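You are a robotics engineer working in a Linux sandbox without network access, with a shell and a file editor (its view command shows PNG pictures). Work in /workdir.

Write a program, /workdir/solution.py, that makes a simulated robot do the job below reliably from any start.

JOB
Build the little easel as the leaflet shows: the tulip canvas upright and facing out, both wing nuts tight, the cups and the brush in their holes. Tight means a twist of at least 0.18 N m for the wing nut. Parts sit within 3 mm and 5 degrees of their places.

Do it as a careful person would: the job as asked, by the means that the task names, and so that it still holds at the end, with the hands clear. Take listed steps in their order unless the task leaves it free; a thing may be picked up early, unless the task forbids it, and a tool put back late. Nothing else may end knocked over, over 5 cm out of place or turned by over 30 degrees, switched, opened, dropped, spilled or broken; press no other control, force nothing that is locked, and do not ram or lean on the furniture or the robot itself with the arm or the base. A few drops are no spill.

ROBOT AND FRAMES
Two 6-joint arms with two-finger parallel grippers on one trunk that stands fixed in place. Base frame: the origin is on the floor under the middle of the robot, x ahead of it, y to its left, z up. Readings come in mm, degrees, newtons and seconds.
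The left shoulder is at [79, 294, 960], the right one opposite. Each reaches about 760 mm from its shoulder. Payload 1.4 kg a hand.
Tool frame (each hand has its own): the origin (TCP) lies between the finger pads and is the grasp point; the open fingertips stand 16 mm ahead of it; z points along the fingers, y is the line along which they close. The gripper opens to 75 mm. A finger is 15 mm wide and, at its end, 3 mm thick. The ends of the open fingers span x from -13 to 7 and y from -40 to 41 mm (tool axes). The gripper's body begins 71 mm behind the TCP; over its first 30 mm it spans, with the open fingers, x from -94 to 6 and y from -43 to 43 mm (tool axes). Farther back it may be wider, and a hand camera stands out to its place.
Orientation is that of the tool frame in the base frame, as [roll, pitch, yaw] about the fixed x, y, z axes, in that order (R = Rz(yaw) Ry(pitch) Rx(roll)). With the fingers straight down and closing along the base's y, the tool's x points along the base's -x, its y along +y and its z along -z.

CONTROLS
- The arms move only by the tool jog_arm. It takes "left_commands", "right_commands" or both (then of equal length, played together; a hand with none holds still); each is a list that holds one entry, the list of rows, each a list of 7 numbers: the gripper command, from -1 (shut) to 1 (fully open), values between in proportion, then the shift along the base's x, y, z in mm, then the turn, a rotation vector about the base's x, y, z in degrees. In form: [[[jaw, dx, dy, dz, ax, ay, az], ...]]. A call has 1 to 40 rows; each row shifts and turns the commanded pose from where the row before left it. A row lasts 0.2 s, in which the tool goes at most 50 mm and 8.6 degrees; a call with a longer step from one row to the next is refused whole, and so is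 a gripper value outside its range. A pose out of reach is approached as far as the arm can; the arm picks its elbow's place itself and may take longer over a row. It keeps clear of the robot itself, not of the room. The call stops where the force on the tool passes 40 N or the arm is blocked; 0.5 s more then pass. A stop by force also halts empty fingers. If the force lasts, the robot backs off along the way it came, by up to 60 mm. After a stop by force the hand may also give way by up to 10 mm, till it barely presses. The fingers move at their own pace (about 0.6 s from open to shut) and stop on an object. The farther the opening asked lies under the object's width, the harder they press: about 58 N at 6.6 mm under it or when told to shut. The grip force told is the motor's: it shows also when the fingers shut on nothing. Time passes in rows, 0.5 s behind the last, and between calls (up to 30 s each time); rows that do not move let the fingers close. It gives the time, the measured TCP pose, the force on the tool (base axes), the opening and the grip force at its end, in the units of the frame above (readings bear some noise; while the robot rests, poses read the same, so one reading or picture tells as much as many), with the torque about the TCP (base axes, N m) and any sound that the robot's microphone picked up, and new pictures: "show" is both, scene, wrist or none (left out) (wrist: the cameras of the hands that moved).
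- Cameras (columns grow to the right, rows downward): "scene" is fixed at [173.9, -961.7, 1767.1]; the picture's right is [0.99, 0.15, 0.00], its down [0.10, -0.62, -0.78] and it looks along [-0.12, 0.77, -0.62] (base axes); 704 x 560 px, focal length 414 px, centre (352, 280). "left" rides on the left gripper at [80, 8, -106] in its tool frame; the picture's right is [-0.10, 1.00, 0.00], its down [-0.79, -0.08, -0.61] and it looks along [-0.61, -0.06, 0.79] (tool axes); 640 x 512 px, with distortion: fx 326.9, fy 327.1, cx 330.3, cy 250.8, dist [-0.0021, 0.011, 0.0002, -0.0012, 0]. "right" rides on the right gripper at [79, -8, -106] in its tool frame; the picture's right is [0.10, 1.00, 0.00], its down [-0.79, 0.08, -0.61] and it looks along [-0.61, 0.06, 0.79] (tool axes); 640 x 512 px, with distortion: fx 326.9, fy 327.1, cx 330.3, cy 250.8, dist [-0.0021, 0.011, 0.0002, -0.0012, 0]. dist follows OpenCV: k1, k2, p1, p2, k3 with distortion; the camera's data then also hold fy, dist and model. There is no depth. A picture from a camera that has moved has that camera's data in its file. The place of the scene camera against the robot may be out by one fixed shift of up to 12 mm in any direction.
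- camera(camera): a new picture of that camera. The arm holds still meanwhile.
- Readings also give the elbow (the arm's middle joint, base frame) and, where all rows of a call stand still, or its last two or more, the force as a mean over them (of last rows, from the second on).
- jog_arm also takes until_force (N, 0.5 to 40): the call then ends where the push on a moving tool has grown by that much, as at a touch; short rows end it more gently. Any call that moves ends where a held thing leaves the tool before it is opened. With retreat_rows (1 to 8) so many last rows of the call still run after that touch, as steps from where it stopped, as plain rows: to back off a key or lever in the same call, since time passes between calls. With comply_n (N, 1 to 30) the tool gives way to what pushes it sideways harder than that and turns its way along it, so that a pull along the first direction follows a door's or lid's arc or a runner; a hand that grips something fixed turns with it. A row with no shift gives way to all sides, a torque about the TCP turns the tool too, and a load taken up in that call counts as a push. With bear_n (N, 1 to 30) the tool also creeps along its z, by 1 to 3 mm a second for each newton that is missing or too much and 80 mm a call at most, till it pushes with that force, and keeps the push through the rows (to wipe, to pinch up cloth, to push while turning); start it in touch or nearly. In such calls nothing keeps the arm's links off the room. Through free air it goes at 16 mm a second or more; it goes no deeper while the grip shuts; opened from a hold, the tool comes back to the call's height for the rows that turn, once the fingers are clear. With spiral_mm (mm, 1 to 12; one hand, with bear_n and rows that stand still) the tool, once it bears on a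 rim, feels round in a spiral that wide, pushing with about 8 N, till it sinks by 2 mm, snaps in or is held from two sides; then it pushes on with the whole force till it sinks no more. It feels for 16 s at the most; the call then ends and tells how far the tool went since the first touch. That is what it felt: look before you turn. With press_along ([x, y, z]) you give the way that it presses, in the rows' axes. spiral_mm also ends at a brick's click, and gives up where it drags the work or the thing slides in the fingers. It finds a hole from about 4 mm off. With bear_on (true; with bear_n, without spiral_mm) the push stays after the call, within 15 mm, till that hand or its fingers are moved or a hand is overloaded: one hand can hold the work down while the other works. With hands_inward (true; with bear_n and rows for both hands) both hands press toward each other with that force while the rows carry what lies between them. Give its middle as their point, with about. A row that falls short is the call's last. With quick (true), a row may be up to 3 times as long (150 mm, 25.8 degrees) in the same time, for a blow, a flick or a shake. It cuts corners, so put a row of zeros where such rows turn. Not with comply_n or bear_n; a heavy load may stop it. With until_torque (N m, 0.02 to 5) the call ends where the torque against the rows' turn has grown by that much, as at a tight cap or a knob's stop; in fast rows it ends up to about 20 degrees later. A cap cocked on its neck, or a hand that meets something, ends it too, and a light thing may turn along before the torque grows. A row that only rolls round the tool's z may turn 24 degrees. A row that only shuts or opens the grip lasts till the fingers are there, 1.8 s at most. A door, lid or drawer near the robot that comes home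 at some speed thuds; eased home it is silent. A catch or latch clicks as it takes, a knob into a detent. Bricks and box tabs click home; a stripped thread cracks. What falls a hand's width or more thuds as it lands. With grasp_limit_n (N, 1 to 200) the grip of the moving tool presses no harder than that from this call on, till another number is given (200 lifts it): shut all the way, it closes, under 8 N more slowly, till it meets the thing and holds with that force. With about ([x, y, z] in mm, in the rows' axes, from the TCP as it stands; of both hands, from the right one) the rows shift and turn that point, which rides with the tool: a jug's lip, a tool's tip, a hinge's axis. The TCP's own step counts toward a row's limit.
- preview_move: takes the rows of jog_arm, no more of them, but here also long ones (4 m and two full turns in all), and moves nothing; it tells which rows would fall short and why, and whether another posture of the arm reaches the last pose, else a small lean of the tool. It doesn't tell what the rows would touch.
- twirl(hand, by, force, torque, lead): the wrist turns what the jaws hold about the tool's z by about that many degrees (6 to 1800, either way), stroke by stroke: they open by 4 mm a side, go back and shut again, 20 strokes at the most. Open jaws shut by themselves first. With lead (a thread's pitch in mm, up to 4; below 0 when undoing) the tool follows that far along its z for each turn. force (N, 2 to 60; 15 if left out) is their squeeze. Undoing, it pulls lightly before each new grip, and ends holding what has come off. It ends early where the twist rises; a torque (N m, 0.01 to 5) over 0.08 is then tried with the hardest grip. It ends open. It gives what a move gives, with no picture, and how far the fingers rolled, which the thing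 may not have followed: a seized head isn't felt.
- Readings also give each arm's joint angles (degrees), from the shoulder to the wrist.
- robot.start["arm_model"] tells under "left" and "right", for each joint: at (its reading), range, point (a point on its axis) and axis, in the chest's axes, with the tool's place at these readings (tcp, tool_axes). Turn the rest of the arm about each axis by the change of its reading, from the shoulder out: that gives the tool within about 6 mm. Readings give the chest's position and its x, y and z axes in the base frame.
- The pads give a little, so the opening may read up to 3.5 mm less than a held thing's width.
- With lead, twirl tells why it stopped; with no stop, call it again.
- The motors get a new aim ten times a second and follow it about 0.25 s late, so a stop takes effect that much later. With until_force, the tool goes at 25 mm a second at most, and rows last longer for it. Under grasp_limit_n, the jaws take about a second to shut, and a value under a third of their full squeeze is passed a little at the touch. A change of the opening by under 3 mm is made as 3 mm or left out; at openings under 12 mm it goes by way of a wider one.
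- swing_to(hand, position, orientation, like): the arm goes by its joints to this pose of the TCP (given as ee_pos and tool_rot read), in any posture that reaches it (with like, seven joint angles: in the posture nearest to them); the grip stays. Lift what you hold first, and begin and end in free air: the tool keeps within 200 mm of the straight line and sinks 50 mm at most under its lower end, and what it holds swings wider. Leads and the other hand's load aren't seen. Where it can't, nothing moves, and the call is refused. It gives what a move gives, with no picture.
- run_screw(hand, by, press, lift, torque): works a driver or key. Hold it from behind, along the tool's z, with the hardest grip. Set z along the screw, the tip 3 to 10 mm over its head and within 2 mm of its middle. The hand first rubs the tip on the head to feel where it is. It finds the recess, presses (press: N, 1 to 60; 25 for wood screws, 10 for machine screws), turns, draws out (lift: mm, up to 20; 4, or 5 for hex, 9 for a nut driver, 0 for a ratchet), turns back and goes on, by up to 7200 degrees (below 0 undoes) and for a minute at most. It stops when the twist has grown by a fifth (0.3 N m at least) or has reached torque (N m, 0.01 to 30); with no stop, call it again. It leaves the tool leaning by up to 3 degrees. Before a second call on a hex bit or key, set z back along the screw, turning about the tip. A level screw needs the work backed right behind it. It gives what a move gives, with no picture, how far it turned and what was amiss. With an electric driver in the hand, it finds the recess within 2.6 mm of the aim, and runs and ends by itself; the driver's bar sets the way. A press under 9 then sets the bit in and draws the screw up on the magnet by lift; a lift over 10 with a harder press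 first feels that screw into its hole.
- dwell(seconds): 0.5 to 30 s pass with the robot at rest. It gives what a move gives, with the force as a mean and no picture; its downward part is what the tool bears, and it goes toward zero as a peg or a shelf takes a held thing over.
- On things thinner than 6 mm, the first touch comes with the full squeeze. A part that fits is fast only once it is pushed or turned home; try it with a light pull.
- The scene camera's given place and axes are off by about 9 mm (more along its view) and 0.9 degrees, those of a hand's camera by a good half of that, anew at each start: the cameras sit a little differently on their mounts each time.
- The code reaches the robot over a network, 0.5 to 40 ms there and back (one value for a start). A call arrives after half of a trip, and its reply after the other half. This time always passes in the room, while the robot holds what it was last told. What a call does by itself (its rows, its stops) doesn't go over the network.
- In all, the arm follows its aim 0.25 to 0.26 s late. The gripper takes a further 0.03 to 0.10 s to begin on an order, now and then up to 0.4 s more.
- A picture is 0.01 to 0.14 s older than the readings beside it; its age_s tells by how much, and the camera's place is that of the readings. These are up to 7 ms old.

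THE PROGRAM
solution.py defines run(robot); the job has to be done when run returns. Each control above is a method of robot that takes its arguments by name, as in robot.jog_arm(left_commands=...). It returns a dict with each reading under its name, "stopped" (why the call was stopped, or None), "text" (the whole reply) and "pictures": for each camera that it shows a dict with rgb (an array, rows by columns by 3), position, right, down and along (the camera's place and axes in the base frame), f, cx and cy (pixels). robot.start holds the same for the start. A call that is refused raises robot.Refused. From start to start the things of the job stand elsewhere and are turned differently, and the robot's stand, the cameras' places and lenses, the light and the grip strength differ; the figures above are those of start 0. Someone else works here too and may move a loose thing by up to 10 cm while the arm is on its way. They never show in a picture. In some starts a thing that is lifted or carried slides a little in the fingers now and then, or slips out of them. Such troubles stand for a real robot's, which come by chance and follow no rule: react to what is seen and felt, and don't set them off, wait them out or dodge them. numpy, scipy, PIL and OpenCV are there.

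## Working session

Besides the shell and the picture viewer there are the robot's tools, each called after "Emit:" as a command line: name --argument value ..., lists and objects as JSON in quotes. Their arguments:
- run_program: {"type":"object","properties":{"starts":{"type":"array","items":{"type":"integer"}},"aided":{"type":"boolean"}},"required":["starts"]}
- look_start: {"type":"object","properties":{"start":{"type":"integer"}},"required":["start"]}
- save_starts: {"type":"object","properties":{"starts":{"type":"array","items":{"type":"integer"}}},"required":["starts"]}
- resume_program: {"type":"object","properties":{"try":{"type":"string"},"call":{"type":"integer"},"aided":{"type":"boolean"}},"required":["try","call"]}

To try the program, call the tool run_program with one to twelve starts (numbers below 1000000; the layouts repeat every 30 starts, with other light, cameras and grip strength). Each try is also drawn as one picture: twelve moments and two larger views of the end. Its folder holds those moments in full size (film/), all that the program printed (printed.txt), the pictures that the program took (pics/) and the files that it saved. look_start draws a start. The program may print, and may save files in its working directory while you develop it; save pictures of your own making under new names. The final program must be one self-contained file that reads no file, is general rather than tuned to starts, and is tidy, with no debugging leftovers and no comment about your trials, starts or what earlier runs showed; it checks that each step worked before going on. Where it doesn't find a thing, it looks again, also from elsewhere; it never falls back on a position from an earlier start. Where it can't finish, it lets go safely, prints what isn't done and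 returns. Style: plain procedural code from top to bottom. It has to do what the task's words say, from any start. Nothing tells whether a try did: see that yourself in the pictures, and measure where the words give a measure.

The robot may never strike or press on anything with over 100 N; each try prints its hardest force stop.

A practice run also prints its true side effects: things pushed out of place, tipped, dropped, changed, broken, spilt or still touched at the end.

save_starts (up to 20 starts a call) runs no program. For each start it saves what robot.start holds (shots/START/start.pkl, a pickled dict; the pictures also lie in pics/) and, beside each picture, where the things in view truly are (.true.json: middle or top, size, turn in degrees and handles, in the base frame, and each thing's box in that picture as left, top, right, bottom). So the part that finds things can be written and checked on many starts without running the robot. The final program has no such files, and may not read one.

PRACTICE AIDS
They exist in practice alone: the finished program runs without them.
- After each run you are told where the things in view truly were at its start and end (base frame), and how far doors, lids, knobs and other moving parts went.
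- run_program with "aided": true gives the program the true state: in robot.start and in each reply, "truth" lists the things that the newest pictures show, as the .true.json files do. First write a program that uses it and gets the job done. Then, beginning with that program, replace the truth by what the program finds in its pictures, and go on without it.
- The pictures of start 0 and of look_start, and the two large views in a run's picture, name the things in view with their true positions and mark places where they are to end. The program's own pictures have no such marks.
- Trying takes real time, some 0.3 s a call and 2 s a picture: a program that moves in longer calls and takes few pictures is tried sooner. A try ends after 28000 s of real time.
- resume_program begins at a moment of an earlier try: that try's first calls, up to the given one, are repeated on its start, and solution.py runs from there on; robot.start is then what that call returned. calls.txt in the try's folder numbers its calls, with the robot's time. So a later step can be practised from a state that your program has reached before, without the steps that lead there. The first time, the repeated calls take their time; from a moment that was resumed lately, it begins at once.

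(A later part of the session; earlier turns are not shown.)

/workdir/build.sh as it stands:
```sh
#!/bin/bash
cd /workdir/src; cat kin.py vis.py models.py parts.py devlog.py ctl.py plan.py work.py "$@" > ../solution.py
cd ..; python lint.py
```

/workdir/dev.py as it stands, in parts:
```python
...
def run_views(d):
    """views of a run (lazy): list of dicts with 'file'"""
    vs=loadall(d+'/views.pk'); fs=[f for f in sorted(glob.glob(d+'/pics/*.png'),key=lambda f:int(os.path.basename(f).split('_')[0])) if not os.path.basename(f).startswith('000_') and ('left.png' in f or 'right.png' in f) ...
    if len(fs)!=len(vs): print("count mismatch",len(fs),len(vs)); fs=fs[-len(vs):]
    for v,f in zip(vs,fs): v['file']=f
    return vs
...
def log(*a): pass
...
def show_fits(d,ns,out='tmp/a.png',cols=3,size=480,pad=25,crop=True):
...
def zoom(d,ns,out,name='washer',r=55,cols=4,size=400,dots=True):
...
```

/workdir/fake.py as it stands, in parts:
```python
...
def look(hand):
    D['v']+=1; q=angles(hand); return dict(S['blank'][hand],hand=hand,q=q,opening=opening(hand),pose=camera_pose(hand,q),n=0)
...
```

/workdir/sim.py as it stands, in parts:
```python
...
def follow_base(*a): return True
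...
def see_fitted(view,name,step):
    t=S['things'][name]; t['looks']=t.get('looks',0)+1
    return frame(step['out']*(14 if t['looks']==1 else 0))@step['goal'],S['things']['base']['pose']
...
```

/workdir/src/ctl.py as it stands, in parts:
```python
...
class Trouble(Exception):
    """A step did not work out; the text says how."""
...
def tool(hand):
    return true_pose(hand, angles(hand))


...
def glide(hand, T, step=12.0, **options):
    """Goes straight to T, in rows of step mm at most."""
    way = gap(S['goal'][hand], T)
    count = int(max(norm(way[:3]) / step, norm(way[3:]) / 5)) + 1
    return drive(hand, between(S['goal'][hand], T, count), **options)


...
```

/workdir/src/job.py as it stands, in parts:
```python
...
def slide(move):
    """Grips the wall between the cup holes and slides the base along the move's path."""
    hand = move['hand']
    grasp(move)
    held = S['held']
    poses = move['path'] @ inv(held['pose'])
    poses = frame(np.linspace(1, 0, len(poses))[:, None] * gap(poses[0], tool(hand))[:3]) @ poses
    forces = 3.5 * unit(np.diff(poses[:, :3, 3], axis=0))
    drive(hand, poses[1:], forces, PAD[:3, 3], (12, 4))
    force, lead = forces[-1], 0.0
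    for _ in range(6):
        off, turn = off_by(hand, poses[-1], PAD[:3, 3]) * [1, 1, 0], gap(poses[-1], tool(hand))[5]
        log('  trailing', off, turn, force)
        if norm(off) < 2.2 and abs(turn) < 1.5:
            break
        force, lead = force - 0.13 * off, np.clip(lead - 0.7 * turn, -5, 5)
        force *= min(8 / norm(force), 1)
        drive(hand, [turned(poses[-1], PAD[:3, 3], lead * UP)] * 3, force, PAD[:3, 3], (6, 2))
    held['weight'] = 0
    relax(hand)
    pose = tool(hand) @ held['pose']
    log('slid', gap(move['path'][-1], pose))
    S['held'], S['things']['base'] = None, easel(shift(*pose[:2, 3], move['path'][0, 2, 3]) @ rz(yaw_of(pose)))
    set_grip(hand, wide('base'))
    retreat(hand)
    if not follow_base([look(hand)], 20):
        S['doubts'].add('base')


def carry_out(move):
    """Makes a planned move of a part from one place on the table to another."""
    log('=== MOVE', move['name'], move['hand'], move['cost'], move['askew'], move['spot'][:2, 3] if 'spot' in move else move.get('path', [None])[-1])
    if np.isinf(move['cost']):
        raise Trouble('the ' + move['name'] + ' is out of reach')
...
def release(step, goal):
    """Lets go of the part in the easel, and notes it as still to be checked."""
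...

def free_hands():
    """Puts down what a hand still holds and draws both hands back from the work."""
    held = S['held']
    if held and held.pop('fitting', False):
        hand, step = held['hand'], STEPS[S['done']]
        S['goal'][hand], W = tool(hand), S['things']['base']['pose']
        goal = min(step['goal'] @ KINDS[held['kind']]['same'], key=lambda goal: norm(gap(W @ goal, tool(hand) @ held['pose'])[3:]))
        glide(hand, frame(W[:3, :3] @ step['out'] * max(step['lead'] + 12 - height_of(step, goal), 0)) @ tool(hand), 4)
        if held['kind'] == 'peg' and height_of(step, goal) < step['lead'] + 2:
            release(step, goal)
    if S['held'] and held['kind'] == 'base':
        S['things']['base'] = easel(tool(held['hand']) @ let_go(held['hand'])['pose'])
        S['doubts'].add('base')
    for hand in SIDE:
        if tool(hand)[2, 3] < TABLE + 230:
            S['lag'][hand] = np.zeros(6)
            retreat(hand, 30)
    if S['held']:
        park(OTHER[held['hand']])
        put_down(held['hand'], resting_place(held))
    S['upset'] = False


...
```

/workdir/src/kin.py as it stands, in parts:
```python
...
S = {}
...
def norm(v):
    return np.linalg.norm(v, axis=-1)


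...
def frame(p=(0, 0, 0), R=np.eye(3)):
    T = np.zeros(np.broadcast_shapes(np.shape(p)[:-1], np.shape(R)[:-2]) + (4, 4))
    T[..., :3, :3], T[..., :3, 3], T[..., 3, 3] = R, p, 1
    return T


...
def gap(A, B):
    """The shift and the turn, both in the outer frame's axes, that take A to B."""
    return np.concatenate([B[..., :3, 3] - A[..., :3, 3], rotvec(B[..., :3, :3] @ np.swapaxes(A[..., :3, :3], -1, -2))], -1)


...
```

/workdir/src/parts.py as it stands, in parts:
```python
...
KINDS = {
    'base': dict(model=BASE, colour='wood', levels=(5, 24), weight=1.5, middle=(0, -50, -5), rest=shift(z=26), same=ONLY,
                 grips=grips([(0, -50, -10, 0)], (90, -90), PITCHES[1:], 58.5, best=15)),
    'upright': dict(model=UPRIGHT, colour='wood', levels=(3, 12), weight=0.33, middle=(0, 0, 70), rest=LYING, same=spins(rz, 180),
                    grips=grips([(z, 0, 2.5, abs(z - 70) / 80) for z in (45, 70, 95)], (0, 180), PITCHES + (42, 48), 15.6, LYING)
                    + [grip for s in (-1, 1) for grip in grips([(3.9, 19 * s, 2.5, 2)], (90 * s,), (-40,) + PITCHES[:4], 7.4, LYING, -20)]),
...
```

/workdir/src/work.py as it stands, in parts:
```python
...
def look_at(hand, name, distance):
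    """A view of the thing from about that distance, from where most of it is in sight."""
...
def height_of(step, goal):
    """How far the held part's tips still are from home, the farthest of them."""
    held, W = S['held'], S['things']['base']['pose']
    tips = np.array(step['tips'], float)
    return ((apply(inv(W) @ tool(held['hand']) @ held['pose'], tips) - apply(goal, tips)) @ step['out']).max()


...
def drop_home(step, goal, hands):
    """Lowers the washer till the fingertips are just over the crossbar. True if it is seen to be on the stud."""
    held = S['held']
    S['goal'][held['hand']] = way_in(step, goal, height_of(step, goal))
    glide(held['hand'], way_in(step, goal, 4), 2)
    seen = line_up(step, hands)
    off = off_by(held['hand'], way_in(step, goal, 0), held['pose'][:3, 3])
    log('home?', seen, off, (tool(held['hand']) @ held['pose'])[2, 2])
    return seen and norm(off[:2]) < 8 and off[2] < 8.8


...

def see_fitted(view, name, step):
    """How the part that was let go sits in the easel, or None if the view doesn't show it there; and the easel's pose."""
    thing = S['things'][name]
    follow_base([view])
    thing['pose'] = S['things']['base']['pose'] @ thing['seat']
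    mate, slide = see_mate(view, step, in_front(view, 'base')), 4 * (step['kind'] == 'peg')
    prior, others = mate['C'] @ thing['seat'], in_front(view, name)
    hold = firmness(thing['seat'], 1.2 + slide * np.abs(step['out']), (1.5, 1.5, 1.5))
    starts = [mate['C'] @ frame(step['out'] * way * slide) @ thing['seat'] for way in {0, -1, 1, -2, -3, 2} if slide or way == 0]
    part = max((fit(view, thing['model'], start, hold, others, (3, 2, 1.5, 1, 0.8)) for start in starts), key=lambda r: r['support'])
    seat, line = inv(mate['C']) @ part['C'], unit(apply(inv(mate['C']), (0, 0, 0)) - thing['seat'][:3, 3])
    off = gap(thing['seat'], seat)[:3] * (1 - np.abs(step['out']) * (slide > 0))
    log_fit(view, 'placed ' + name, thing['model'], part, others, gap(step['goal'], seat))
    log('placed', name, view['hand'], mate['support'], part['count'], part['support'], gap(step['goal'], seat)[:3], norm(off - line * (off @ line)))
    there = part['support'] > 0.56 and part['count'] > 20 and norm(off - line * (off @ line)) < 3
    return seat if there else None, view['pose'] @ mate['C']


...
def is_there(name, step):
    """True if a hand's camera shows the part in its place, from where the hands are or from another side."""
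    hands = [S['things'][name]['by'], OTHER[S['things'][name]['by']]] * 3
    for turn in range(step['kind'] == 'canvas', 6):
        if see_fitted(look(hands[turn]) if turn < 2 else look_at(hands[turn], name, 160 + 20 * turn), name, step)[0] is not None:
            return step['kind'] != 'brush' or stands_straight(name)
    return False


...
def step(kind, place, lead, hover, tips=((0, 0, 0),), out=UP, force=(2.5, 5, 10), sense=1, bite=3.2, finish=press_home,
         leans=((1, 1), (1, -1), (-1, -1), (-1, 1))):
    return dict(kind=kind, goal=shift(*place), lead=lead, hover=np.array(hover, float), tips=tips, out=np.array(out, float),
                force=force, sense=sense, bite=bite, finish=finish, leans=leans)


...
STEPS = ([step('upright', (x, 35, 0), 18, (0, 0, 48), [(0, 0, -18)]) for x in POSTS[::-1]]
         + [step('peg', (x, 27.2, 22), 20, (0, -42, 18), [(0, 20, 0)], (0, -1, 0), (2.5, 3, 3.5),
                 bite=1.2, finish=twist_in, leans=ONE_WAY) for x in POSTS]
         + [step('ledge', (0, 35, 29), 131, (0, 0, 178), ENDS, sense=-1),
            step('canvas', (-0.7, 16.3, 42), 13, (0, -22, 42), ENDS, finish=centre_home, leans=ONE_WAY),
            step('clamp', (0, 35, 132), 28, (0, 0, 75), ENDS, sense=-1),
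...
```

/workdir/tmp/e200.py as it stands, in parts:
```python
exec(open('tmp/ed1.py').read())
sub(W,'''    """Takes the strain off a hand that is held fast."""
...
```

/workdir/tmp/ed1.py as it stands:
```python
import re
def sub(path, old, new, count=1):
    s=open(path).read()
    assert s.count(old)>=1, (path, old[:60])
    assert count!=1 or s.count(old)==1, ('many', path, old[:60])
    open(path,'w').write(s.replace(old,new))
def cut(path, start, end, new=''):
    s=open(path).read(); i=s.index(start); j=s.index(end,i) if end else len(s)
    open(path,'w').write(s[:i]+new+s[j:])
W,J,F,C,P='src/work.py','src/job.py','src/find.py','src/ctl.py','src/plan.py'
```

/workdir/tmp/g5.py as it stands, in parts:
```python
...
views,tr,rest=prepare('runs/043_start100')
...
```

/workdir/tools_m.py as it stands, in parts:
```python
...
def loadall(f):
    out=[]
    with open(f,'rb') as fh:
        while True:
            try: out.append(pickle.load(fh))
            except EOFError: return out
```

View /workdir/runs/050_start250/film.png

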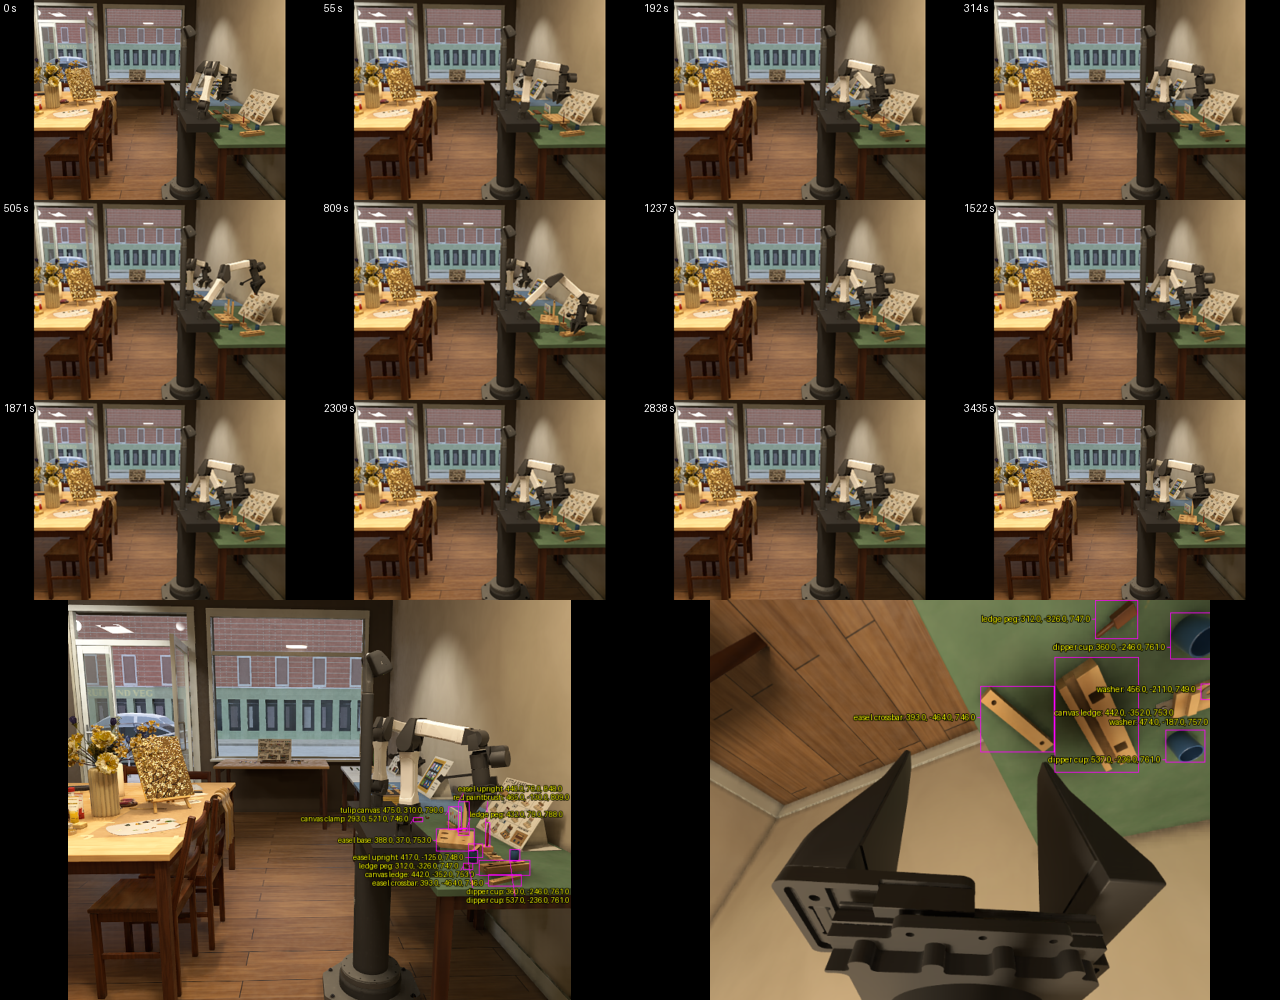

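```bash
cd /workdir && export OMP_NUM_THREADS=1 && cat > tmp/t204.py <<'EOF'
exec(open('/workdir/dev.py').read())
d='runs/050_start250'
vs=run_views(d); ns=[v['n'] for v in vs if 385<=v['n']<=431]; print(ns)
for v in vs:
    if 381<=v['n']<=431:
        print(v['n'],v['hand'],[(t['name'][-7:],t['centre'],t['yaw'],t['tilt']) for t in v['truth'] if t['name'] in('easel base','easel upright','ledge peg') and abs(t['centre'][1])<200])
for c in loadall(d+'/calls.pk'):
    if 390<=c['n']<=406: h=c['hand']; print(c['n'],h,c['rows'],c['aims'][-1][:3,3].round(),c['now'][h+'_ee_pos'],c['now'][h+'_opening'],c['now'][h+'_force'])
show_fits(d,[385,386,393,394],'tmp/a.png',4,400,25)
EOF
python tmp/t204.py | cut -c1-260
```

```text
[385, 386, 393, 394, 411, 413, 421, 431]
381 left [('el base', [401.0, 33.0, 753.0], -110.0, 0), ('upright', [415.0, -31.0, 848.0], 70.0, 0), ('dge peg', [443.0, 76.0, 788.0], -111.0, 1), ('upright', [452.0, 73.0, 848.0], 70.0, 0), ('dge peg', [365.0, -16.0, 808.0], -15.0, 90)]
382 right [('el base', [401.0, 33.0, 753.0], -110.0, 0), ('upright', [415.0, -31.0, 848.0], 70.0, 0), ('dge peg', [443.0, 76.0, 788.0], -111.0, 1), ('upright', [452.0, 73.0, 848.0], 70.0, 0), ('dge peg', [365.0, -16.0, 808.0], -15.0, 90)]
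385 left [('el base', [401.0, 33.0, 753.0], -110.0, 0), ('upright', [415.0, -31.0, 848.0], 70.0, 0), ('dge peg', [443.0, 76.0, 788.0], -111.0, 1), ('upright', [452.0, 73.0, 848.0], 70.0, 0), ('dge peg', [382.0, -20.0, 788.0], -4.0, 90)]
386 right [('el base', [401.0, 33.0, 753.0], -110.0, 0), ('upright', [415.0, -31.0, 848.0], 70.0, 0), ('dge peg', [443.0, 76.0, 788.0], -111.0, 1), ('upright', [452.0, 73.0, 848.0], 70.0, 0), ('dge peg', [382.0, -20.0, 788.0], -4.0, 90)]
393 left [('el base', [401.0, 33.0, 753.0], -110.0, 0), ('upright', [415.0, -31.0, 849.0], 70.0, 0), ('dge peg', [443.0, 76.0, 788.0], -111.0, 1), ('upright', [452.0, 73.0, 848.0], 70.0, 0), ('dge peg', [393.0, -23.0, 787.0], 1.0, 91)]
394 right [('el base', [401.0, 33.0, 753.0], -110.0, 0), ('upright', [415.0, -31.0, 849.0], 70.0, 0), ('dge peg', [443.0, 76.0, 788.0], -111.0, 1), ('upright', [452.0, 73.0, 848.0], 70.0, 0), ('dge peg', [393.0, -23.0, 787.0], 1.0, 91)]
411 right [('el base', [359.0, 47.0, 753.0], -122.0, 0), ('dge peg', [410.0, 80.0, 788.0], -123.0, 1), ('upright', [418.0, 75.0, 848.0], 58.0, 0)]
413 right [('el base', [359.0, 47.0, 753.0], -122.0, 0), ('dge peg', [410.0, 80.0, 788.0], -123.0, 1), ('upright', [418.0, 75.0, 848.0], 58.0, 0)]
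421 right [('el base', [359.0, 47.0, 753.0], -122.0, 0), ('upright', [421.0, -147.0, 748.0], 83.0, 90), ('dge peg', [410.0, 80.0, 788.0], -123.0, 1), ('upright', [418.0, 75.0, 848.0], 58.0, 0), ('dge peg', [368.0, -14.0, 811.0], -110.0, 17)]
431 right [('el base', [359.0, 47.0, 753.0], -122.0, 0), ('upright', [421.0, -147.0, 748.0], 83.0, 90), ('dge peg', [410.0, 80.0, 788.0], -123.0, 1), ('upright', [418.0, 75.0, 848.0], 58.0, 0)]
390 left 35 [375. -26. 810.] [370.0, -25.4, 805.0] 12.9 [1.7, -2.9, -1.0]
391 left 30 [382. -28. 814.] [374.2, -26.1, 804.9] 12.9 [-3.2, 0.2, 1.1]
392 left 3 [373. -24. 802.] [373.1, -26.0, 803.6] 12.9 [-0.7, 0.0, -0.8]
395 left 5 [355. -17. 801.] [360.7, -24.5, 804.3] 12.9 [3.2, -1.5, -1.7]
396 left 4 [339. -17. 823.] [330.7, -13.3, 808.1] 12.9 [0.7, -2.8, -5.0]
397 right 4 [ 486. -148.  949.] [485.9, -146.8, 950.7] 75.1 [-5.7, -0.5, -2.6]
398 right 34 [ 248. -482. 1001.] [248.9, -480.8, 1002.6] 75.1 [0.8, -1.5, 1.1]
399 left 29 [ 285. -302.  814.] [286.9, -302.3, 813.0] 12.9 [1.1, -2.6, 0.3]
400 left 4 [ 286. -302.  774.] [291.6, -315.9, 801.4] 12.9 [-1.2, 3.5, 3.9]
402 left 4 [ 292. -316.  833.] [291.1, -313.2, 822.1] 12.9 [0.7, 0.7, -1.2]
403 left 1 [ 285. -302.  814.] [284.4, -301.1, 806.5] 12.9 [3.0, -6.4, -1.1]
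404 left 4 [ 286. -302.  774.] [290.7, -314.5, 801.3] 12.9 [-1.9, 3.7, 3.4]
406 left 3 [ 291. -314.  801.] [291.1, -314.9, 802.4] 22.9 [-0.2, 1.5, 0.0]
```

```bash
cd /workdir && export OMP_NUM_THREADS=1 && cat > tmp/t205.py <<'EOF'
exec(open('/workdir/dev.py').read())
d='runs/050_start245'
vs=run_views(d)
for v in vs:
    if 476<=v['n']<=600:
        print(v['n'],v['hand'],[(t['name'][-7:],t['centre'],t['yaw'],t['tilt']) for t in v['truth'] if t['name'] in('washer',) and t['centre'][2]>800 and t['centre'][1]>120 or t['name']=='washer' and t['centre'][2]<800 and t['centre'][1]>0])
zoom(d,[506,507,511,512,517,518,520,522],'tmp/a.png','washer',45,4,380,False)
EOF
python tmp/t205.py | cut -c1-200 | head -40; grep -h "placed washer" runs/04[79]*/log.txt runs/050*/log.txt | grep -v " fit " | awk '{print $7,$8}' | sort -k2 -n | tr '\n' ';'; echo;  grep -h "home? [TF]" runs/04[79]*/log.txt runs/050*/log.txt | tr -d '[]' | awk '{print $6}' | sort -n | tr '\n' ' '
```

```text
476 left [('washer', [442.0, 153.0, 978.0], -176.0, 1)]
477 right [('washer', [442.0, 153.0, 978.0], -176.0, 1)]
480 left [('washer', [445.0, 153.0, 957.0], -176.0, 1)]
481 right [('washer', [445.0, 153.0, 957.0], -176.0, 1)]
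489 left [('washer', [446.0, 155.0, 957.0], -163.0, 5)]
490 right [('washer', [446.0, 155.0, 957.0], -163.0, 5)]
500 left [('washer', [445.0, 152.0, 956.0], -164.0, 2)]
501 right [('washer', [445.0, 152.0, 956.0], -164.0, 2)]
506 left [('washer', [445.0, 150.0, 955.0], -164.0, 2)]
507 right [('washer', [445.0, 150.0, 955.0], -164.0, 2)]
511 left [('washer', [445.0, 153.0, 948.0], -163.0, 2)]
512 right [('washer', [445.0, 153.0, 948.0], -163.0, 2)]
517 left [('washer', [443.0, 153.0, 947.0], -145.0, 61)]
518 right [('washer', [443.0, 153.0, 947.0], -145.0, 61)]
520 left [('washer', [443.0, 153.0, 947.0], -145.0, 61)]
522 right [('washer', [443.0, 153.0, 947.0], -145.0, 61)]
526 left [('washer', [443.0, 153.0, 947.0], -145.0, 61)]
539 left [('washer', [443.0, 153.0, 947.0], -145.0, 61)]
540 right [('washer', [443.0, 153.0, 947.0], -145.0, 61)]
543 left [('washer', [443.0, 153.0, 947.0], -145.0, 61)]
544 right [('washer', [443.0, 153.0, 947.0], -145.0, 61)]
550 left [('washer', [442.0, 153.0, 946.0], -146.0, 60)]
551 right [('washer', [442.0, 153.0, 946.0], -146.0, 60)]
556 left [('washer', [442.0, 154.0, 946.0], -146.0, 60)]
560 left [('washer', [442.0, 154.0, 946.0], -146.0, 60)]
572 left [('washer', [442.0, 154.0, 946.0], -146.0, 60)]
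574 left [('washer', [442.0, 154.0, 946.0], -146.0, 60)]
587 left [('washer', [443.0, 153.0, 947.0], -141.0, 64)]
588 right [('washer', [443.0, 153.0, 947.0], -141.0, 64)]
591 left [('washer', [443.0, 153.0, 947.0], -141.0, 64)]
592 right [('washer', [443.0, 153.0, 947.0], -141.0, 64)]
596 left [('washer', [408.0, 154.0, 912.0], 18.0, 180)]
597 right [('washer', [408.0, 154.0, 912.0], 18.0, 180)]
94 0.42;32 0.43;68 0.45;94 0.56;83 0.57;93 0.6;94 0.6;93 0.63;96 0.63;96 0.64;72 0.65;77 0.66;92 0.66;95 0.66;74 0.67;89 0.67;94 0.67;93 0.68;81 0.7;90 0.7;95 0.7;97 0.7;92 0.71;92 0.71;93 0.71;103 0.72;95 0.72;95 0.72;95 0.72;77 0.73;95 0.73;95 0.73;82 0.74;94 0.74;95 0.74;95 0.74;96 0.74;76 0.76;76 0.78;90 0.79;93 0.79;94 0.8;94 0.8;76 0.81;91 0.81;104 0.82;94 0.82;94 0.84;93 0.85;95 0.86;91 0.87;95 0.88;88 0.89;97 0.9;90 0.91;103 0.96;104 0.97;
-0.7 4.02 4.22 4.24 4.4 4.43 4.91 5.14 5.21 5.3 5.36 5.41 5.49 5.52 5.65 5.66 5.77 5.84 5.86 5.92 5.95 6.01 6.09 6.12 6.14 6.22 6.22 6.22 6.26 6.26 6.29 6.29 6.48 6.58 6.63 6.73 6.79 6.82 6.89 6.9 6.94 6.97 6.97 6.97 7.05 7.16 7.28 7.31 7.38 7.4 7.59 7.77 8. 8.66 
```

View /workdir/tmp/a.png

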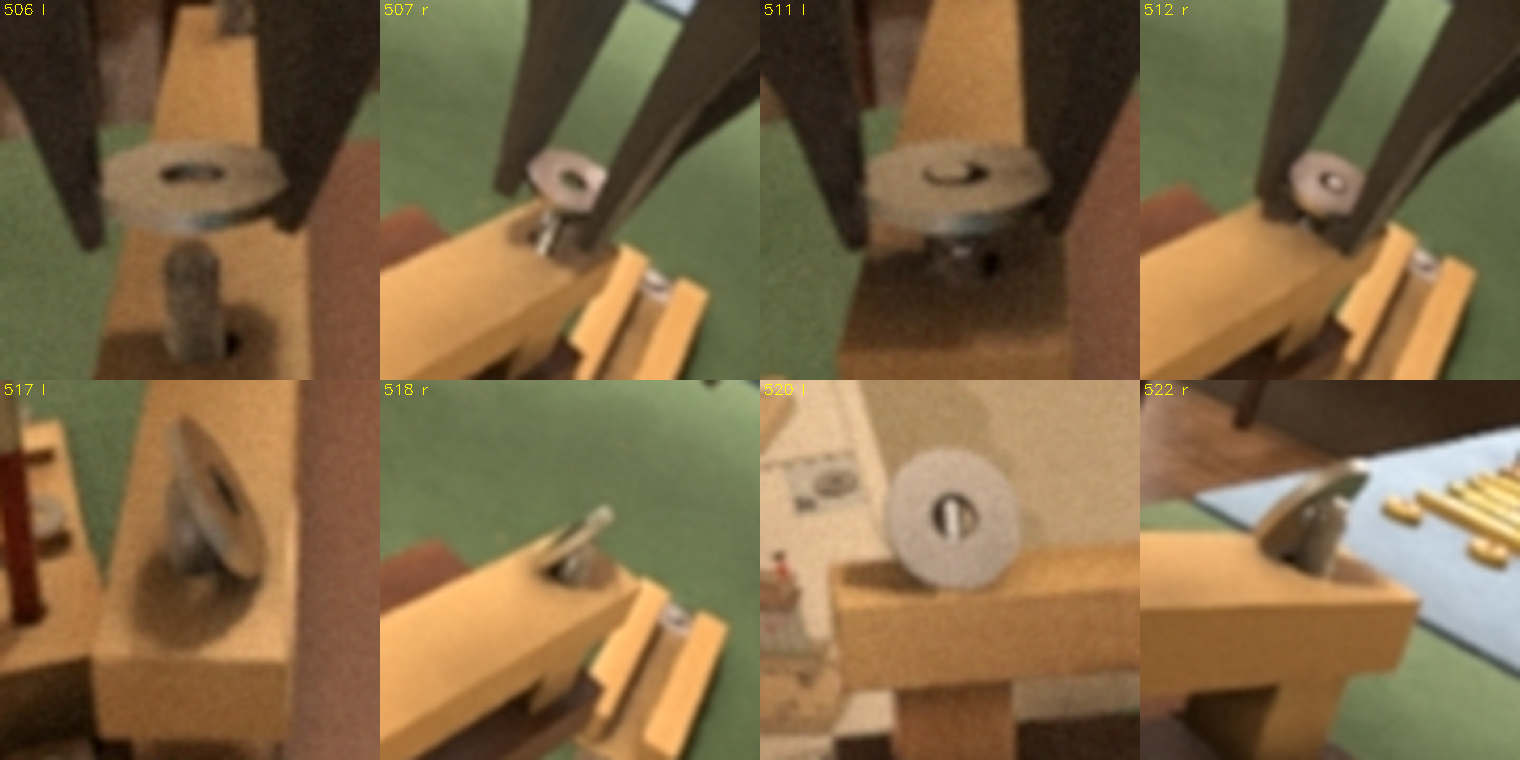

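```bash
cd /workdir && export OMP_NUM_THREADS=1 && cat > tmp/t206.py <<'EOF'
import glob,re,collections
exec(open('/workdir/dev.py').read())
for d in sorted(glob.glob('runs/04[679]*')+glob.glob('runs/050*')):
    seq=[];last=None
    L=open(d+'/log.txt').read().split('\n')
    for l in L+['===']:
        m=re.match(r'\[(\d+)\] placed (\w+)( \d)? (left|right) (\S+) (\d+) (\S+) \[.*\] (\S+)',l)
        if m: seq.append((m[2],int(m[6]),float(m[7]),float(m[8])))
        elif '===' in l or 'pinch' in l:
            if len(seq)>1 and seq[0][0]!='peg' or len(seq)>2: print(d[5:],seq[0][0],[s[1:] for s in seq])
            seq=[]
rows=[]
for d in sorted(glob.glob('runs/04[79]*')+glob.glob('runs/050*')):
    vs={v['n']:v for v in loadall(d+'/views.pk')}
    for l in open(d+'/log.txt'):
        m=re.match(r'\[(\d+)\] home\? (True|False) \[(.*)\]',l)
        if m:
            n=int(m[1]); off=[float(x) for x in m[3].split()]
            t=[t['centre'][2]-939 for k in (n,n-1) if k in vs for t in vs[k]['truth'] or [] if t['name']=='washer' and t['centre'][2]>900]
            rows.append((off[2],max(t,default=-9)))
print(sorted(rows))
EOF
python tmp/t206.py | cut -c1-1200
```

```text
047_start185 canvas [(0, 0.0, 0.0), (77, 0.9, 0.99)]
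050_start238 brush [(62, 0.89, 3.05), (56, 0.89, 1.45)]
050_start245 canvas [(0, 0.0, 0.0), (58, 0.87, 0.81)]
050_start245 washer [(68, 0.45, 2.24), (94, 0.42, 1.65), (32, 0.43, 0.21), (72, 0.65, 1.33)]
[(-0.7, 8.0), (4.02, 4.0), (4.22, 5.0), (4.24, 5.0), (4.4, 5.0), (4.43, 6.0), (4.91, 5.0), (5.14, 5.0), (5.21, 6.0), (5.3, 6.0), (5.36, 6.0), (5.41, 5.0), (5.49, 6.0), (5.52, 6.0), (5.65, 6.0), (5.66, 6.0), (5.77, 6.0), (5.84, 6.0), (5.86, 6.0), (5.92, 6.0), (5.95, 7.0), (6.01, 7.0), (6.09, 6.0), (6.12, 7.0), (6.14, 6.0), (6.22, 5.0), (6.22, 7.0), (6.22, 7.0), (6.26, 6.0), (6.26, 7.0), (6.29, 6.0), (6.29, 7.0), (6.48, 7.0), (6.58, 7.0), (6.63, 7.0), (6.73, 7.0), (6.79, 7.0), (6.82, 6.0), (6.89, 7.0), (6.9, 7.0), (6.94, 8.0), (6.97, 7.0), (6.97, 7.0), (6.97, 8.0), (7.05, 8.0), (7.16, 7.0), (7.28, 8.0), (7.31, 8.0), (7.38, 8.0), (7.4, 8.0), (7.59, 7.0), (7.77, 8.0), (8.0, 8.0), (8.66, 9.0)]
```

```bash
cd /workdir && export OMP_NUM_THREADS=1 && grep -v " fit \|settle\|mouth\|locate\|calibrate" runs/050_start227/log.txt | grep -B7 -A7 '!! .* stopped' | cut -c1-190; grep -h -B1 "\] slid \[" runs/04[679]*/log.txt runs/050*/log.txt --exclude-dir=x | grep trailing | tr -d '[]' | awk '{printf "%.0f ", sqrt($3*$3+$4*$4)}' | tr ' ' '\n' | sort -n | uniq -c | tr '\n' ';'
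```

```text
[110]   trailing [6.28 0.66 0.  ] 0.11 [-2.41  3.47 -0.06]
[113] slid [ 7.94 -1.81  8.25  0.18 -1.48 -0.29]
[116] easel moved [-2.72 -2.35 -0.81]
[127] TROUBLE the base is not where it was 
[131] sites [ 392. -100.] -75: 55.2 [ 400. -130.] -75: 81.3 [ 415. -150.] -90: inf [385. -70.] -70: inf [ 392. -160.] -85: 81.4 [ 415. -180.] -85: 83.2 [ 385. -140.] -100: inf [ 385. -100.] 
[131] slide plan 5.38 [ 329.36  -87.03  364.69  -93.47  400.   -100.  ] [] [('right', 31, np.float64(2.7))]
[139] gripped base 62.7 55.4 [-1.7  -0.63  0.06]
[140] !! right stopped in row 8 (right hand): the force on the tool passed its limit at 40 N (the readings are from after the stop); the commanded pose is now the measured one []
[141] anchored right None [-0.2 -0.1 -0.1  0.   0.  -0.1]
[141]   trailing [-57.62  14.24   0.  ] -1.03 [ 3.41 -0.76 -0.1 ]
[143] anchored right None [-2.7   1.5   1.3   0.32  0.48  0.24]
[143]   trailing [-0.48  1.9   0.  ] 2.19 [ 7.78 -1.86 -0.07]
[144]   trailing [ 7.16 -0.21  0.  ] 1.71 [ 7.72 -2.08 -0.07]
[145]   trailing [7.58 0.07 0.  ] 1.43 [ 6.79 -2.05 -0.07]
[146]   trailing [8.85 0.3  0.  ] 0.53 [ 5.81 -2.06 -0.07]
--
[762] stroke 90.2 0.75 29.0 0.2
[768] stroke 91.82 0.75 12.5 0.15
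[773] stroke 90.67 0.8 29.0 0.13
[779] stroke 90.33 0.85 12.5 0.17
[785] stroke 90.63 0.8 29.4 0.2
[790] stroke 90.89 0.5 12.5 0.14
[795] stroke 90.26 0.8 29.0 0.19
[800] !! right stopped in row 9 (right hand): the torque grew by the amount asked; the commanded pose is now the measured one []
[801] anchored right None [ 0.1 -0.1 -0.2 -0.   0.  -0.1]
[801] stroke 91.76 33.89 12.5 -0.02
[806] wrench [1.07 2.36] [-98.68  81.32]
[813] tighten 3.0 29.0 0.23 0.18
[814] tighten 6.0 29.0 0.19 0.17
[815] tighten 9.0 29.0 0.36 0.24
[816] tighten 12.0 29.0 0.44 0.22
--
[940] stroke 91.3 -0.25 12.5 -0.07
[946] stroke 89.05 0.23 29.0 0.03
[951] stroke 91.29 0.09 12.5 0.05
[956] stroke 96 0.5 29.0 0.1
[962] stroke 86.83 0.31 12.5 0.04
[968] stroke 89.61 0.52 29.0 0.12
[974] stroke 91.46 0.58 12.5 0.09
[979] !! right stopped in row 11 (right hand): the torque grew by the amount asked; the commanded pose is now the measured one []
[980] anchored right None [ 0.   -0.1  -0.2  -0.01  0.1  -0.1 ]
[980] stroke 90.49 16.86 29.0 -0.02
[985] wrench [ inf 1.01] [-23.78 -23.78]
[991] tighten 3.0 29.0 0.17 0.17
[992] tighten 6.0 29.0 0.34 0.2
[993] tighten 9.0 29.0 0.3 0.22
[994] tighten 12.0 29.0 0.31 0.19
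      1 0;     12 1;     14 2;      5 3;      4 4;      2 5;      4 6;      2 7;      1 9;
```

```bash
cd /workdir && export OMP_NUM_THREADS=1 && sed -n '/^\[9[0-9]\]/,/^\[156\]/p' runs/050_start227/log.txt | grep -v "mouth\|calibrate\|fit base n [0-9]* sup 0.[0-4]" | cut -c1-170 | tail -48; cat > tmp/t207.py <<'EOF'
exec(open('/workdir/dev.py').read())
d='runs/050_start227'
for v in run_views(d):
    if 90<=v['n']<=160:
        print(v['n'],v['hand'],[(t['name'][-7:],t['centre'],t['yaw'],t['tilt']) for t in v['truth'] if t['name'] in('easel base',) or norm(np.array(t['centre'][:2])-[370,-100])<190])
for c in loadall(d+'/calls.pk'):
    if 136<=c['n']<=146: h=c['hand']; print(c['n'],h,c['rows'],c['aims'][-1][:3,3].round(),c['now'][h+'_ee_pos'],c['now'][h+'_tool_rot'],c['now'][h+'_opening'],c['now'][h+'_force'])
EOF
python tmp/t207.py | cut -c1-330
```

```text
[90] gripped nut 2 12.5 56.1 [0.16 0.56 1.08]
[91] lifted [-1.91 -0.12 -7.79 -0.07  0.3  -0.08]
[94]   settle [0.65 1.95 2.53] [0.41 1.29 1.17]
[97] slide plan 4.67 [ 369.66 -155.7   383.8  -132.49  400.   -110.  ] [] [('right', 31, np.float64(2.5))]
[99]   fit base n 213 sup 1.0 [ 1.96 -0.93  1.13  0.21  0.18 -0.16]
[102]   settle [ 1.63  2.15 -0.14] [-0.29  0.37 -1.32]
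[103]   settle [-0.45  0.6   0.2 ]
[104] gripped base 59.1 54.8 [-2.36  0.87  1.4 ]
[105]   trailing [ 7.6  -5.21  0.  ] -2.39 [ 2.98  1.84 -0.06]
[106]   trailing [ 8.86 -2.91  0.  ] -1.19 [ 1.99  2.51 -0.06]
[107]   trailing [ 8.65 -2.52  0.  ] -0.99 [ 0.84  2.89 -0.06]
[108]   trailing [ 8.32 -1.02  0.  ] -0.39 [-0.28  3.22 -0.06]
[109]   trailing [ 8.01 -0.9   0.  ] -0.29 [-1.37  3.35 -0.06]
[110]   trailing [6.28 0.66 0.  ] 0.11 [-2.41  3.47 -0.06]
[113] slid [ 7.94 -1.81  8.25  0.18 -1.48 -0.29]
[116]   fit base n 213 sup 1.0 [-2.72 -2.35  1.63  0.29  0.21 -0.81]
[116] easel moved [-2.72 -2.35 -0.81]
[119]   fit study n 238 sup 0.96 [ 1.13 -2.27  0.93 -0.16  0.21  0.61]
[121]   fit study n 193 sup 0.99 [-2.12  0.37  3.54 -0.18  0.16 -0.43]
[124]   fit study n 132 sup 0.96 [ 0.48  2.35 -1.55 -0.34 -0.26 -0.12]
[127]   fit study n 248 sup 0.15 [ 4.35 -7.88 -2.85 -1.53  4.62 10.5 ]
[127] TROUBLE the base is not where it was 
[131]   fit base n 86 sup 1.0 [-6.64  2.97 -0.7  -0.11  0.06 -2.86]
[131]   fit base n 86 sup 1.0 [-0.   -0.   -0.7  -0.11  0.07  0.  ]
[131]   fit base n 86 sup 1.0 [-12.11  -3.59  -0.74  -0.12   0.08   0.06]
[131]   fit base n 86 sup 1.0 [-22.64  14.97  -0.71  -0.12   0.05  -7.85]
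[131]   fit base n 86 sup 1.0 [-0.    0.   -0.7  -0.11  0.07 -0.  ]
[131] locate base [1.   1.02] [1.   0.94] [1.   0.83] [0.43 1.02]
[131] sites [ 392. -100.] -75: 55.2 [ 400. -130.] -75: 81.3 [ 415. -150.] -90: inf [385. -70.] -70: inf [ 392. -160.] -85: 81.4 [ 415. -180.] -85: 83.2 [ 385. -140.] -100
[131] slide plan 5.38 [ 329.36  -87.03  364.69  -93.47  400.   -100.  ] [] [('right', 31, np.float64(2.7))]
[134]   fit base n 203 sup 0.99 [-0.98  0.78  2.06  0.2   0.42 -0.06]
[136]   settle [0.93 0.19 0.19]
[138]   settle [1.24 0.01 0.82] [ 0.14 -0.59 -0.67]
[139] gripped base 62.7 55.4 [-1.7  -0.63  0.06]
[140] !! right stopped in row 8 (right hand): the force on the tool passed its limit at 40 N (the readings are from after the stop); the commanded pose is now the measure
[141] anchored right None [-0.2 -0.1 -0.1  0.   0.  -0.1]
[141]   trailing [-57.62  14.24   0.  ] -1.03 [ 3.41 -0.76 -0.1 ]
[143] anchored right None [-2.7   1.5   1.3   0.32  0.48  0.24]
[143]   trailing [-0.48  1.9   0.  ] 2.19 [ 7.78 -1.86 -0.07]
[144]   trailing [ 7.16 -0.21  0.  ] 1.71 [ 7.72 -2.08 -0.07]
[145]   trailing [7.58 0.07 0.  ] 1.43 [ 6.79 -2.05 -0.07]
[146]   trailing [8.85 0.3  0.  ] 0.53 [ 5.81 -2.06 -0.07]
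[147]   trailing [8.65 0.42 0.  ] 0.32 [ 4.66 -2.1  -0.07]
[150] slid [ 6.12  2.08 11.35  0.76 -1.53  0.58]
[153]   fit base n 208 sup 1.0 [-3.32 -1.12  2.13  0.17  0.3   0.69]
[153] easel moved [-3.32 -1.12  0.69]
[156]   fit study n 187 sup 0.99 [-0.27 -1.41  0.66 -0.41  0.32 -0.01]
99 right [('el base', [368.0, -155.0, 753.0], -90.0, 0), ('per cup', [205.0, -138.0, 761.0], 172.0, 0)]
116 right [('el base', [403.0, -114.0, 753.0], -71.0, 0), ('per cup', [205.0, -138.0, 761.0], 172.0, 0)]
119 left [('el base', [403.0, -114.0, 753.0], -71.0, 0), ('per cup', [205.0, -138.0, 761.0], 172.0, 0)]
121 left [('el base', [403.0, -114.0, 753.0], -71.0, 0), ('per cup', [205.0, -138.0, 761.0], 172.0, 0)]
124 left [('el base', [403.0, -114.0, 753.0], -71.0, 0), ('per cup', [205.0, -138.0, 761.0], 172.0, 0)]
127 right [('el base', [327.0, -86.0, 753.0], -73.0, 0), ('per cup', [205.0, -138.0, 761.0], 172.0, 0)]
131 left [('el base', [327.0, -86.0, 753.0], -73.0, 0), ('per cup', [205.0, -138.0, 761.0], 172.0, 0)]
134 right [('el base', [327.0, -86.0, 753.0], -73.0, 0), ('per cup', [205.0, -138.0, 761.0], 172.0, 0)]
153 right [('el base', [400.0, -97.0, 753.0], -69.0, 0), ('per cup', [205.0, -138.0, 761.0], 172.0, 0)]
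156 left [('el base', [400.0, -97.0, 753.0], -69.0, 0), ('per cup', [205.0, -138.0, 761.0], 172.0, 0)]
158 left [('el base', [400.0, -97.0, 753.0], -69.0, 0), ('per cup', [205.0, -138.0, 761.0], 172.0, 0)]
160 left [('el base', [400.0, -97.0, 753.0], -69.0, 0), ('per cup', [205.0, -138.0, 761.0], 172.0, 0)]
136 right 2 [276. -96. 778.] [277.1, -96.3, 777.9] [179.7, -6.6, -159.6] 74.6 [0.4, -0.3, 1.5]
137 right 1 [276. -97. 772.] [277.4, -96.5, 772.5] [179.7, -6.7, -159.6] 74.6 [0.5, 0.0, 0.8]
138 right 1 [275. -97. 771.] [276.3, -97.1, 771.0] [179.8, -6.8, -159.6] 74.6 [0.6, 0.3, 0.1]
139 right 2 [275. -97. 771.] [274.5, -97.2, 771.7] [179.5, -7.1, -159.7] 62.7 [0.4, 0.5, 0.7]
140 right 31 [ 369. -112.  772.] [289.6, -98.9, 779.4] [179.9, -6.4, -157.8] 54.5 [3.8, 2.8, 0.4]
142 right 21 [ 399. -113.  774.] [349.8, -113.0, 778.2] [179.9, -6.5, -154.9] 54.8 [-7.2, 1.0, 2.6]
144 right 11 [ 398. -114.  774.] [354.6, -113.5, 778.8] [-179.7, -5.7, -155.2] 54.5 [-5.8, 2.8, 4.4]
145 right 4 [ 392. -115.  773.] [355.0, -113.2, 778.9] [-179.6, -5.7, -155.5] 54.5 [-3.6, 2.4, 3.5]
146 right 4 [ 385. -116.  773.] [356.2, -113.0, 779.1] [-179.6, -5.2, -156.4] 54.5 [-3.9, 2.7, 3.0]
```

```bash
cd /workdir && export OMP_NUM_THREADS=1 && cat > tmp/e208.py <<'EOF'
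exec(open('tmp/ed1.py').read())
sub(W,'''    return seen and norm(off[:2]) < 8 and off[2] < 8.8
''','''    if seen and norm(off[:2]) < 8 and 7.8 < off[2] < 9.5:
        raise Trouble('the ' + held['name'] + ' sits too deep in the fingers to be let go on the stud')
    return seen and norm(off[:2]) < 8 and off[2] < 9.5
''')
sub(W,"def see_fitted(view, name, step):","def see_fitted(view, name, step, least=0.56):")
sub(W,"there = part['support'] > 0.56 and","there = part['support'] > least and")
sub(W,'''    """True if a hand's camera shows the part in its place, from where the hands are or from another side."""''',
'''    """True if a hand's camera shows the part in its place. The more views have failed to, the clearer the next must be."""''')
sub(W,'''        if see_fitted(look(hands[turn]) if turn < 2 else look_at(hands[turn], name, 160 + 20 * turn), name, step)[0] is not None:
''','''        view = look(hands[turn]) if turn < 2 else look_at(hands[turn], name, 160 + 20 * turn)
        if see_fitted(view, name, step, min(0.56 + 0.04 * turn, 0.7))[0] is not None:
''')
cut(J,'def free_hands():',"    if S['held'] and held['kind'] == 'base':",'''def draw_out(step):
    """Draws the held part back from its place. A peg that has gone in is let go instead, since it would take the easel along."""
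    held, W = S['held'], S['things']['base']['pose']
    hand, peg = held['hand'], held['kind'] == 'peg'
    goal = min(step['goal'] @ KINDS[held['kind']]['same'], key=lambda goal: norm(gap(W @ goal, tool(hand) @ held['pose'])[3:]))
    S['goal'][hand], depth = tool(hand), step['lead'] - height_of(step, goal)
    if not (peg and depth > 4):
        glide(hand, frame(W[:3, :3] @ step['out'] * max(depth + 12, 0)) @ tool(hand), 4)
    if peg and depth > 0 and not (follow_base([look(hand)], 20) and height_of(step, goal) > step['lead'] + 2):
        release(step, goal)


def free_hands():
    """Puts down what a hand still holds and draws both hands back from the work."""
    held = S['held']
    if held and held.pop('fitting', False):
        draw_out(STEPS[S['done']])
''')
sub(J,'''    if not follow_base([look(hand)], 20):
        S['doubts'].add('base')


def carry_out''','''    if not follow_base([look(hand)], 20):
        S['doubts'].add('base')
    if norm(off) > 12:
        S.update(shunned=S['shunned'] + [S['site']], prepared=0)
        raise Trouble('the base would not slide')


def carry_out''')
EOF
python tmp/e208.py && ./build.sh find.py job.py && sed -n '/^\[/p' runs/050_start250/log.txt | grep -v " fit \|settle\|mouth\|locate\|calibrate\|anchored\|trailing" | awk -F'[][]' '$2<300' | cut -c1-150 | grep "===\|TROUBLE\|sites\|slid\|pinch \|placed" | cut -c1-140
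```

```text
[46] sites [392.  50.] -85: 82.2 [392.  80.] -90: 84.2 [400. 100.] -105: inf [471.  68.] -86: inf [392.  40.] -85: 83.4 [392.  60.] -110: in
[46] slide plan 6.97 [470.73  67.75 427.67  73.43 385.    80.  ] ['peg 1'] [('left', 31, np.float64(2.4))]
[46] === MOVE peg 1 right 10.76 0.0 [ 500.98 -488.76]
[64] slide plan 3.97 [470.73  67.75 427.67  73.43 385.    80.  ] [] [('left', 31, np.float64(2.4))]
[80] slid [ 2.09 -1.99  2.92 -0.53 -0.7   0.07]
[97] === MOVE nut 2 left 17.5 45 [381.46 511.05]
[118] === FIT upright 2 left 1.74
[146] placed upright 2 left 1.0 149 0.91 [-0.15  0.47 -0.22] 0.54
[146] === MOVE upright 1 left 8.88 0.0 [236.02 339.3 ]
[163] === FIT upright 1 left 1.99
[192] placed upright 1 left 0.94 194 0.92 [0.16 0.26 0.03] 0.27
[192] === MOVE clamp left 11.87 0.0 [277.69 517.61]
[207] === FIT peg 1 right 5.8
[243] placed peg 1 right 0.66 120 0.74 [  0.96 -13.83   0.97] 1.3
[243] pinch [4.12  inf]
[246] placed peg 1 left 0.65 103 0.92 [ -0.25 -12.5   -0.2 ] 0.2
[259] placed peg 1 left 0.76 61 0.75 [ 0.13 -0.37 -0.2 ] 0.04
[259] sites [390.  84.] -89: inf [415.  70.] -90: inf [400.  50.] -90: inf [415. 100.] -95: inf [430.  50.] -90: inf [392. 110.] -80: inf [4
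[259] slide plan 5.45 [389.62  83.71 393.1   56.71 400.    30.  ] [] [('left', 31, np.float64(2.7))]
[277] slid [ 9.1   0.71  7.33 -0.14 -0.97  0.67]
[280] slide plan 5.33 [410.25  31.84 405.04  31.57 400.    30.  ] [] [('left', 31, np.float64(2.4))]
[295] slid [ 2.53  1.51  1.79 -0.05  1.42  0.35]
```

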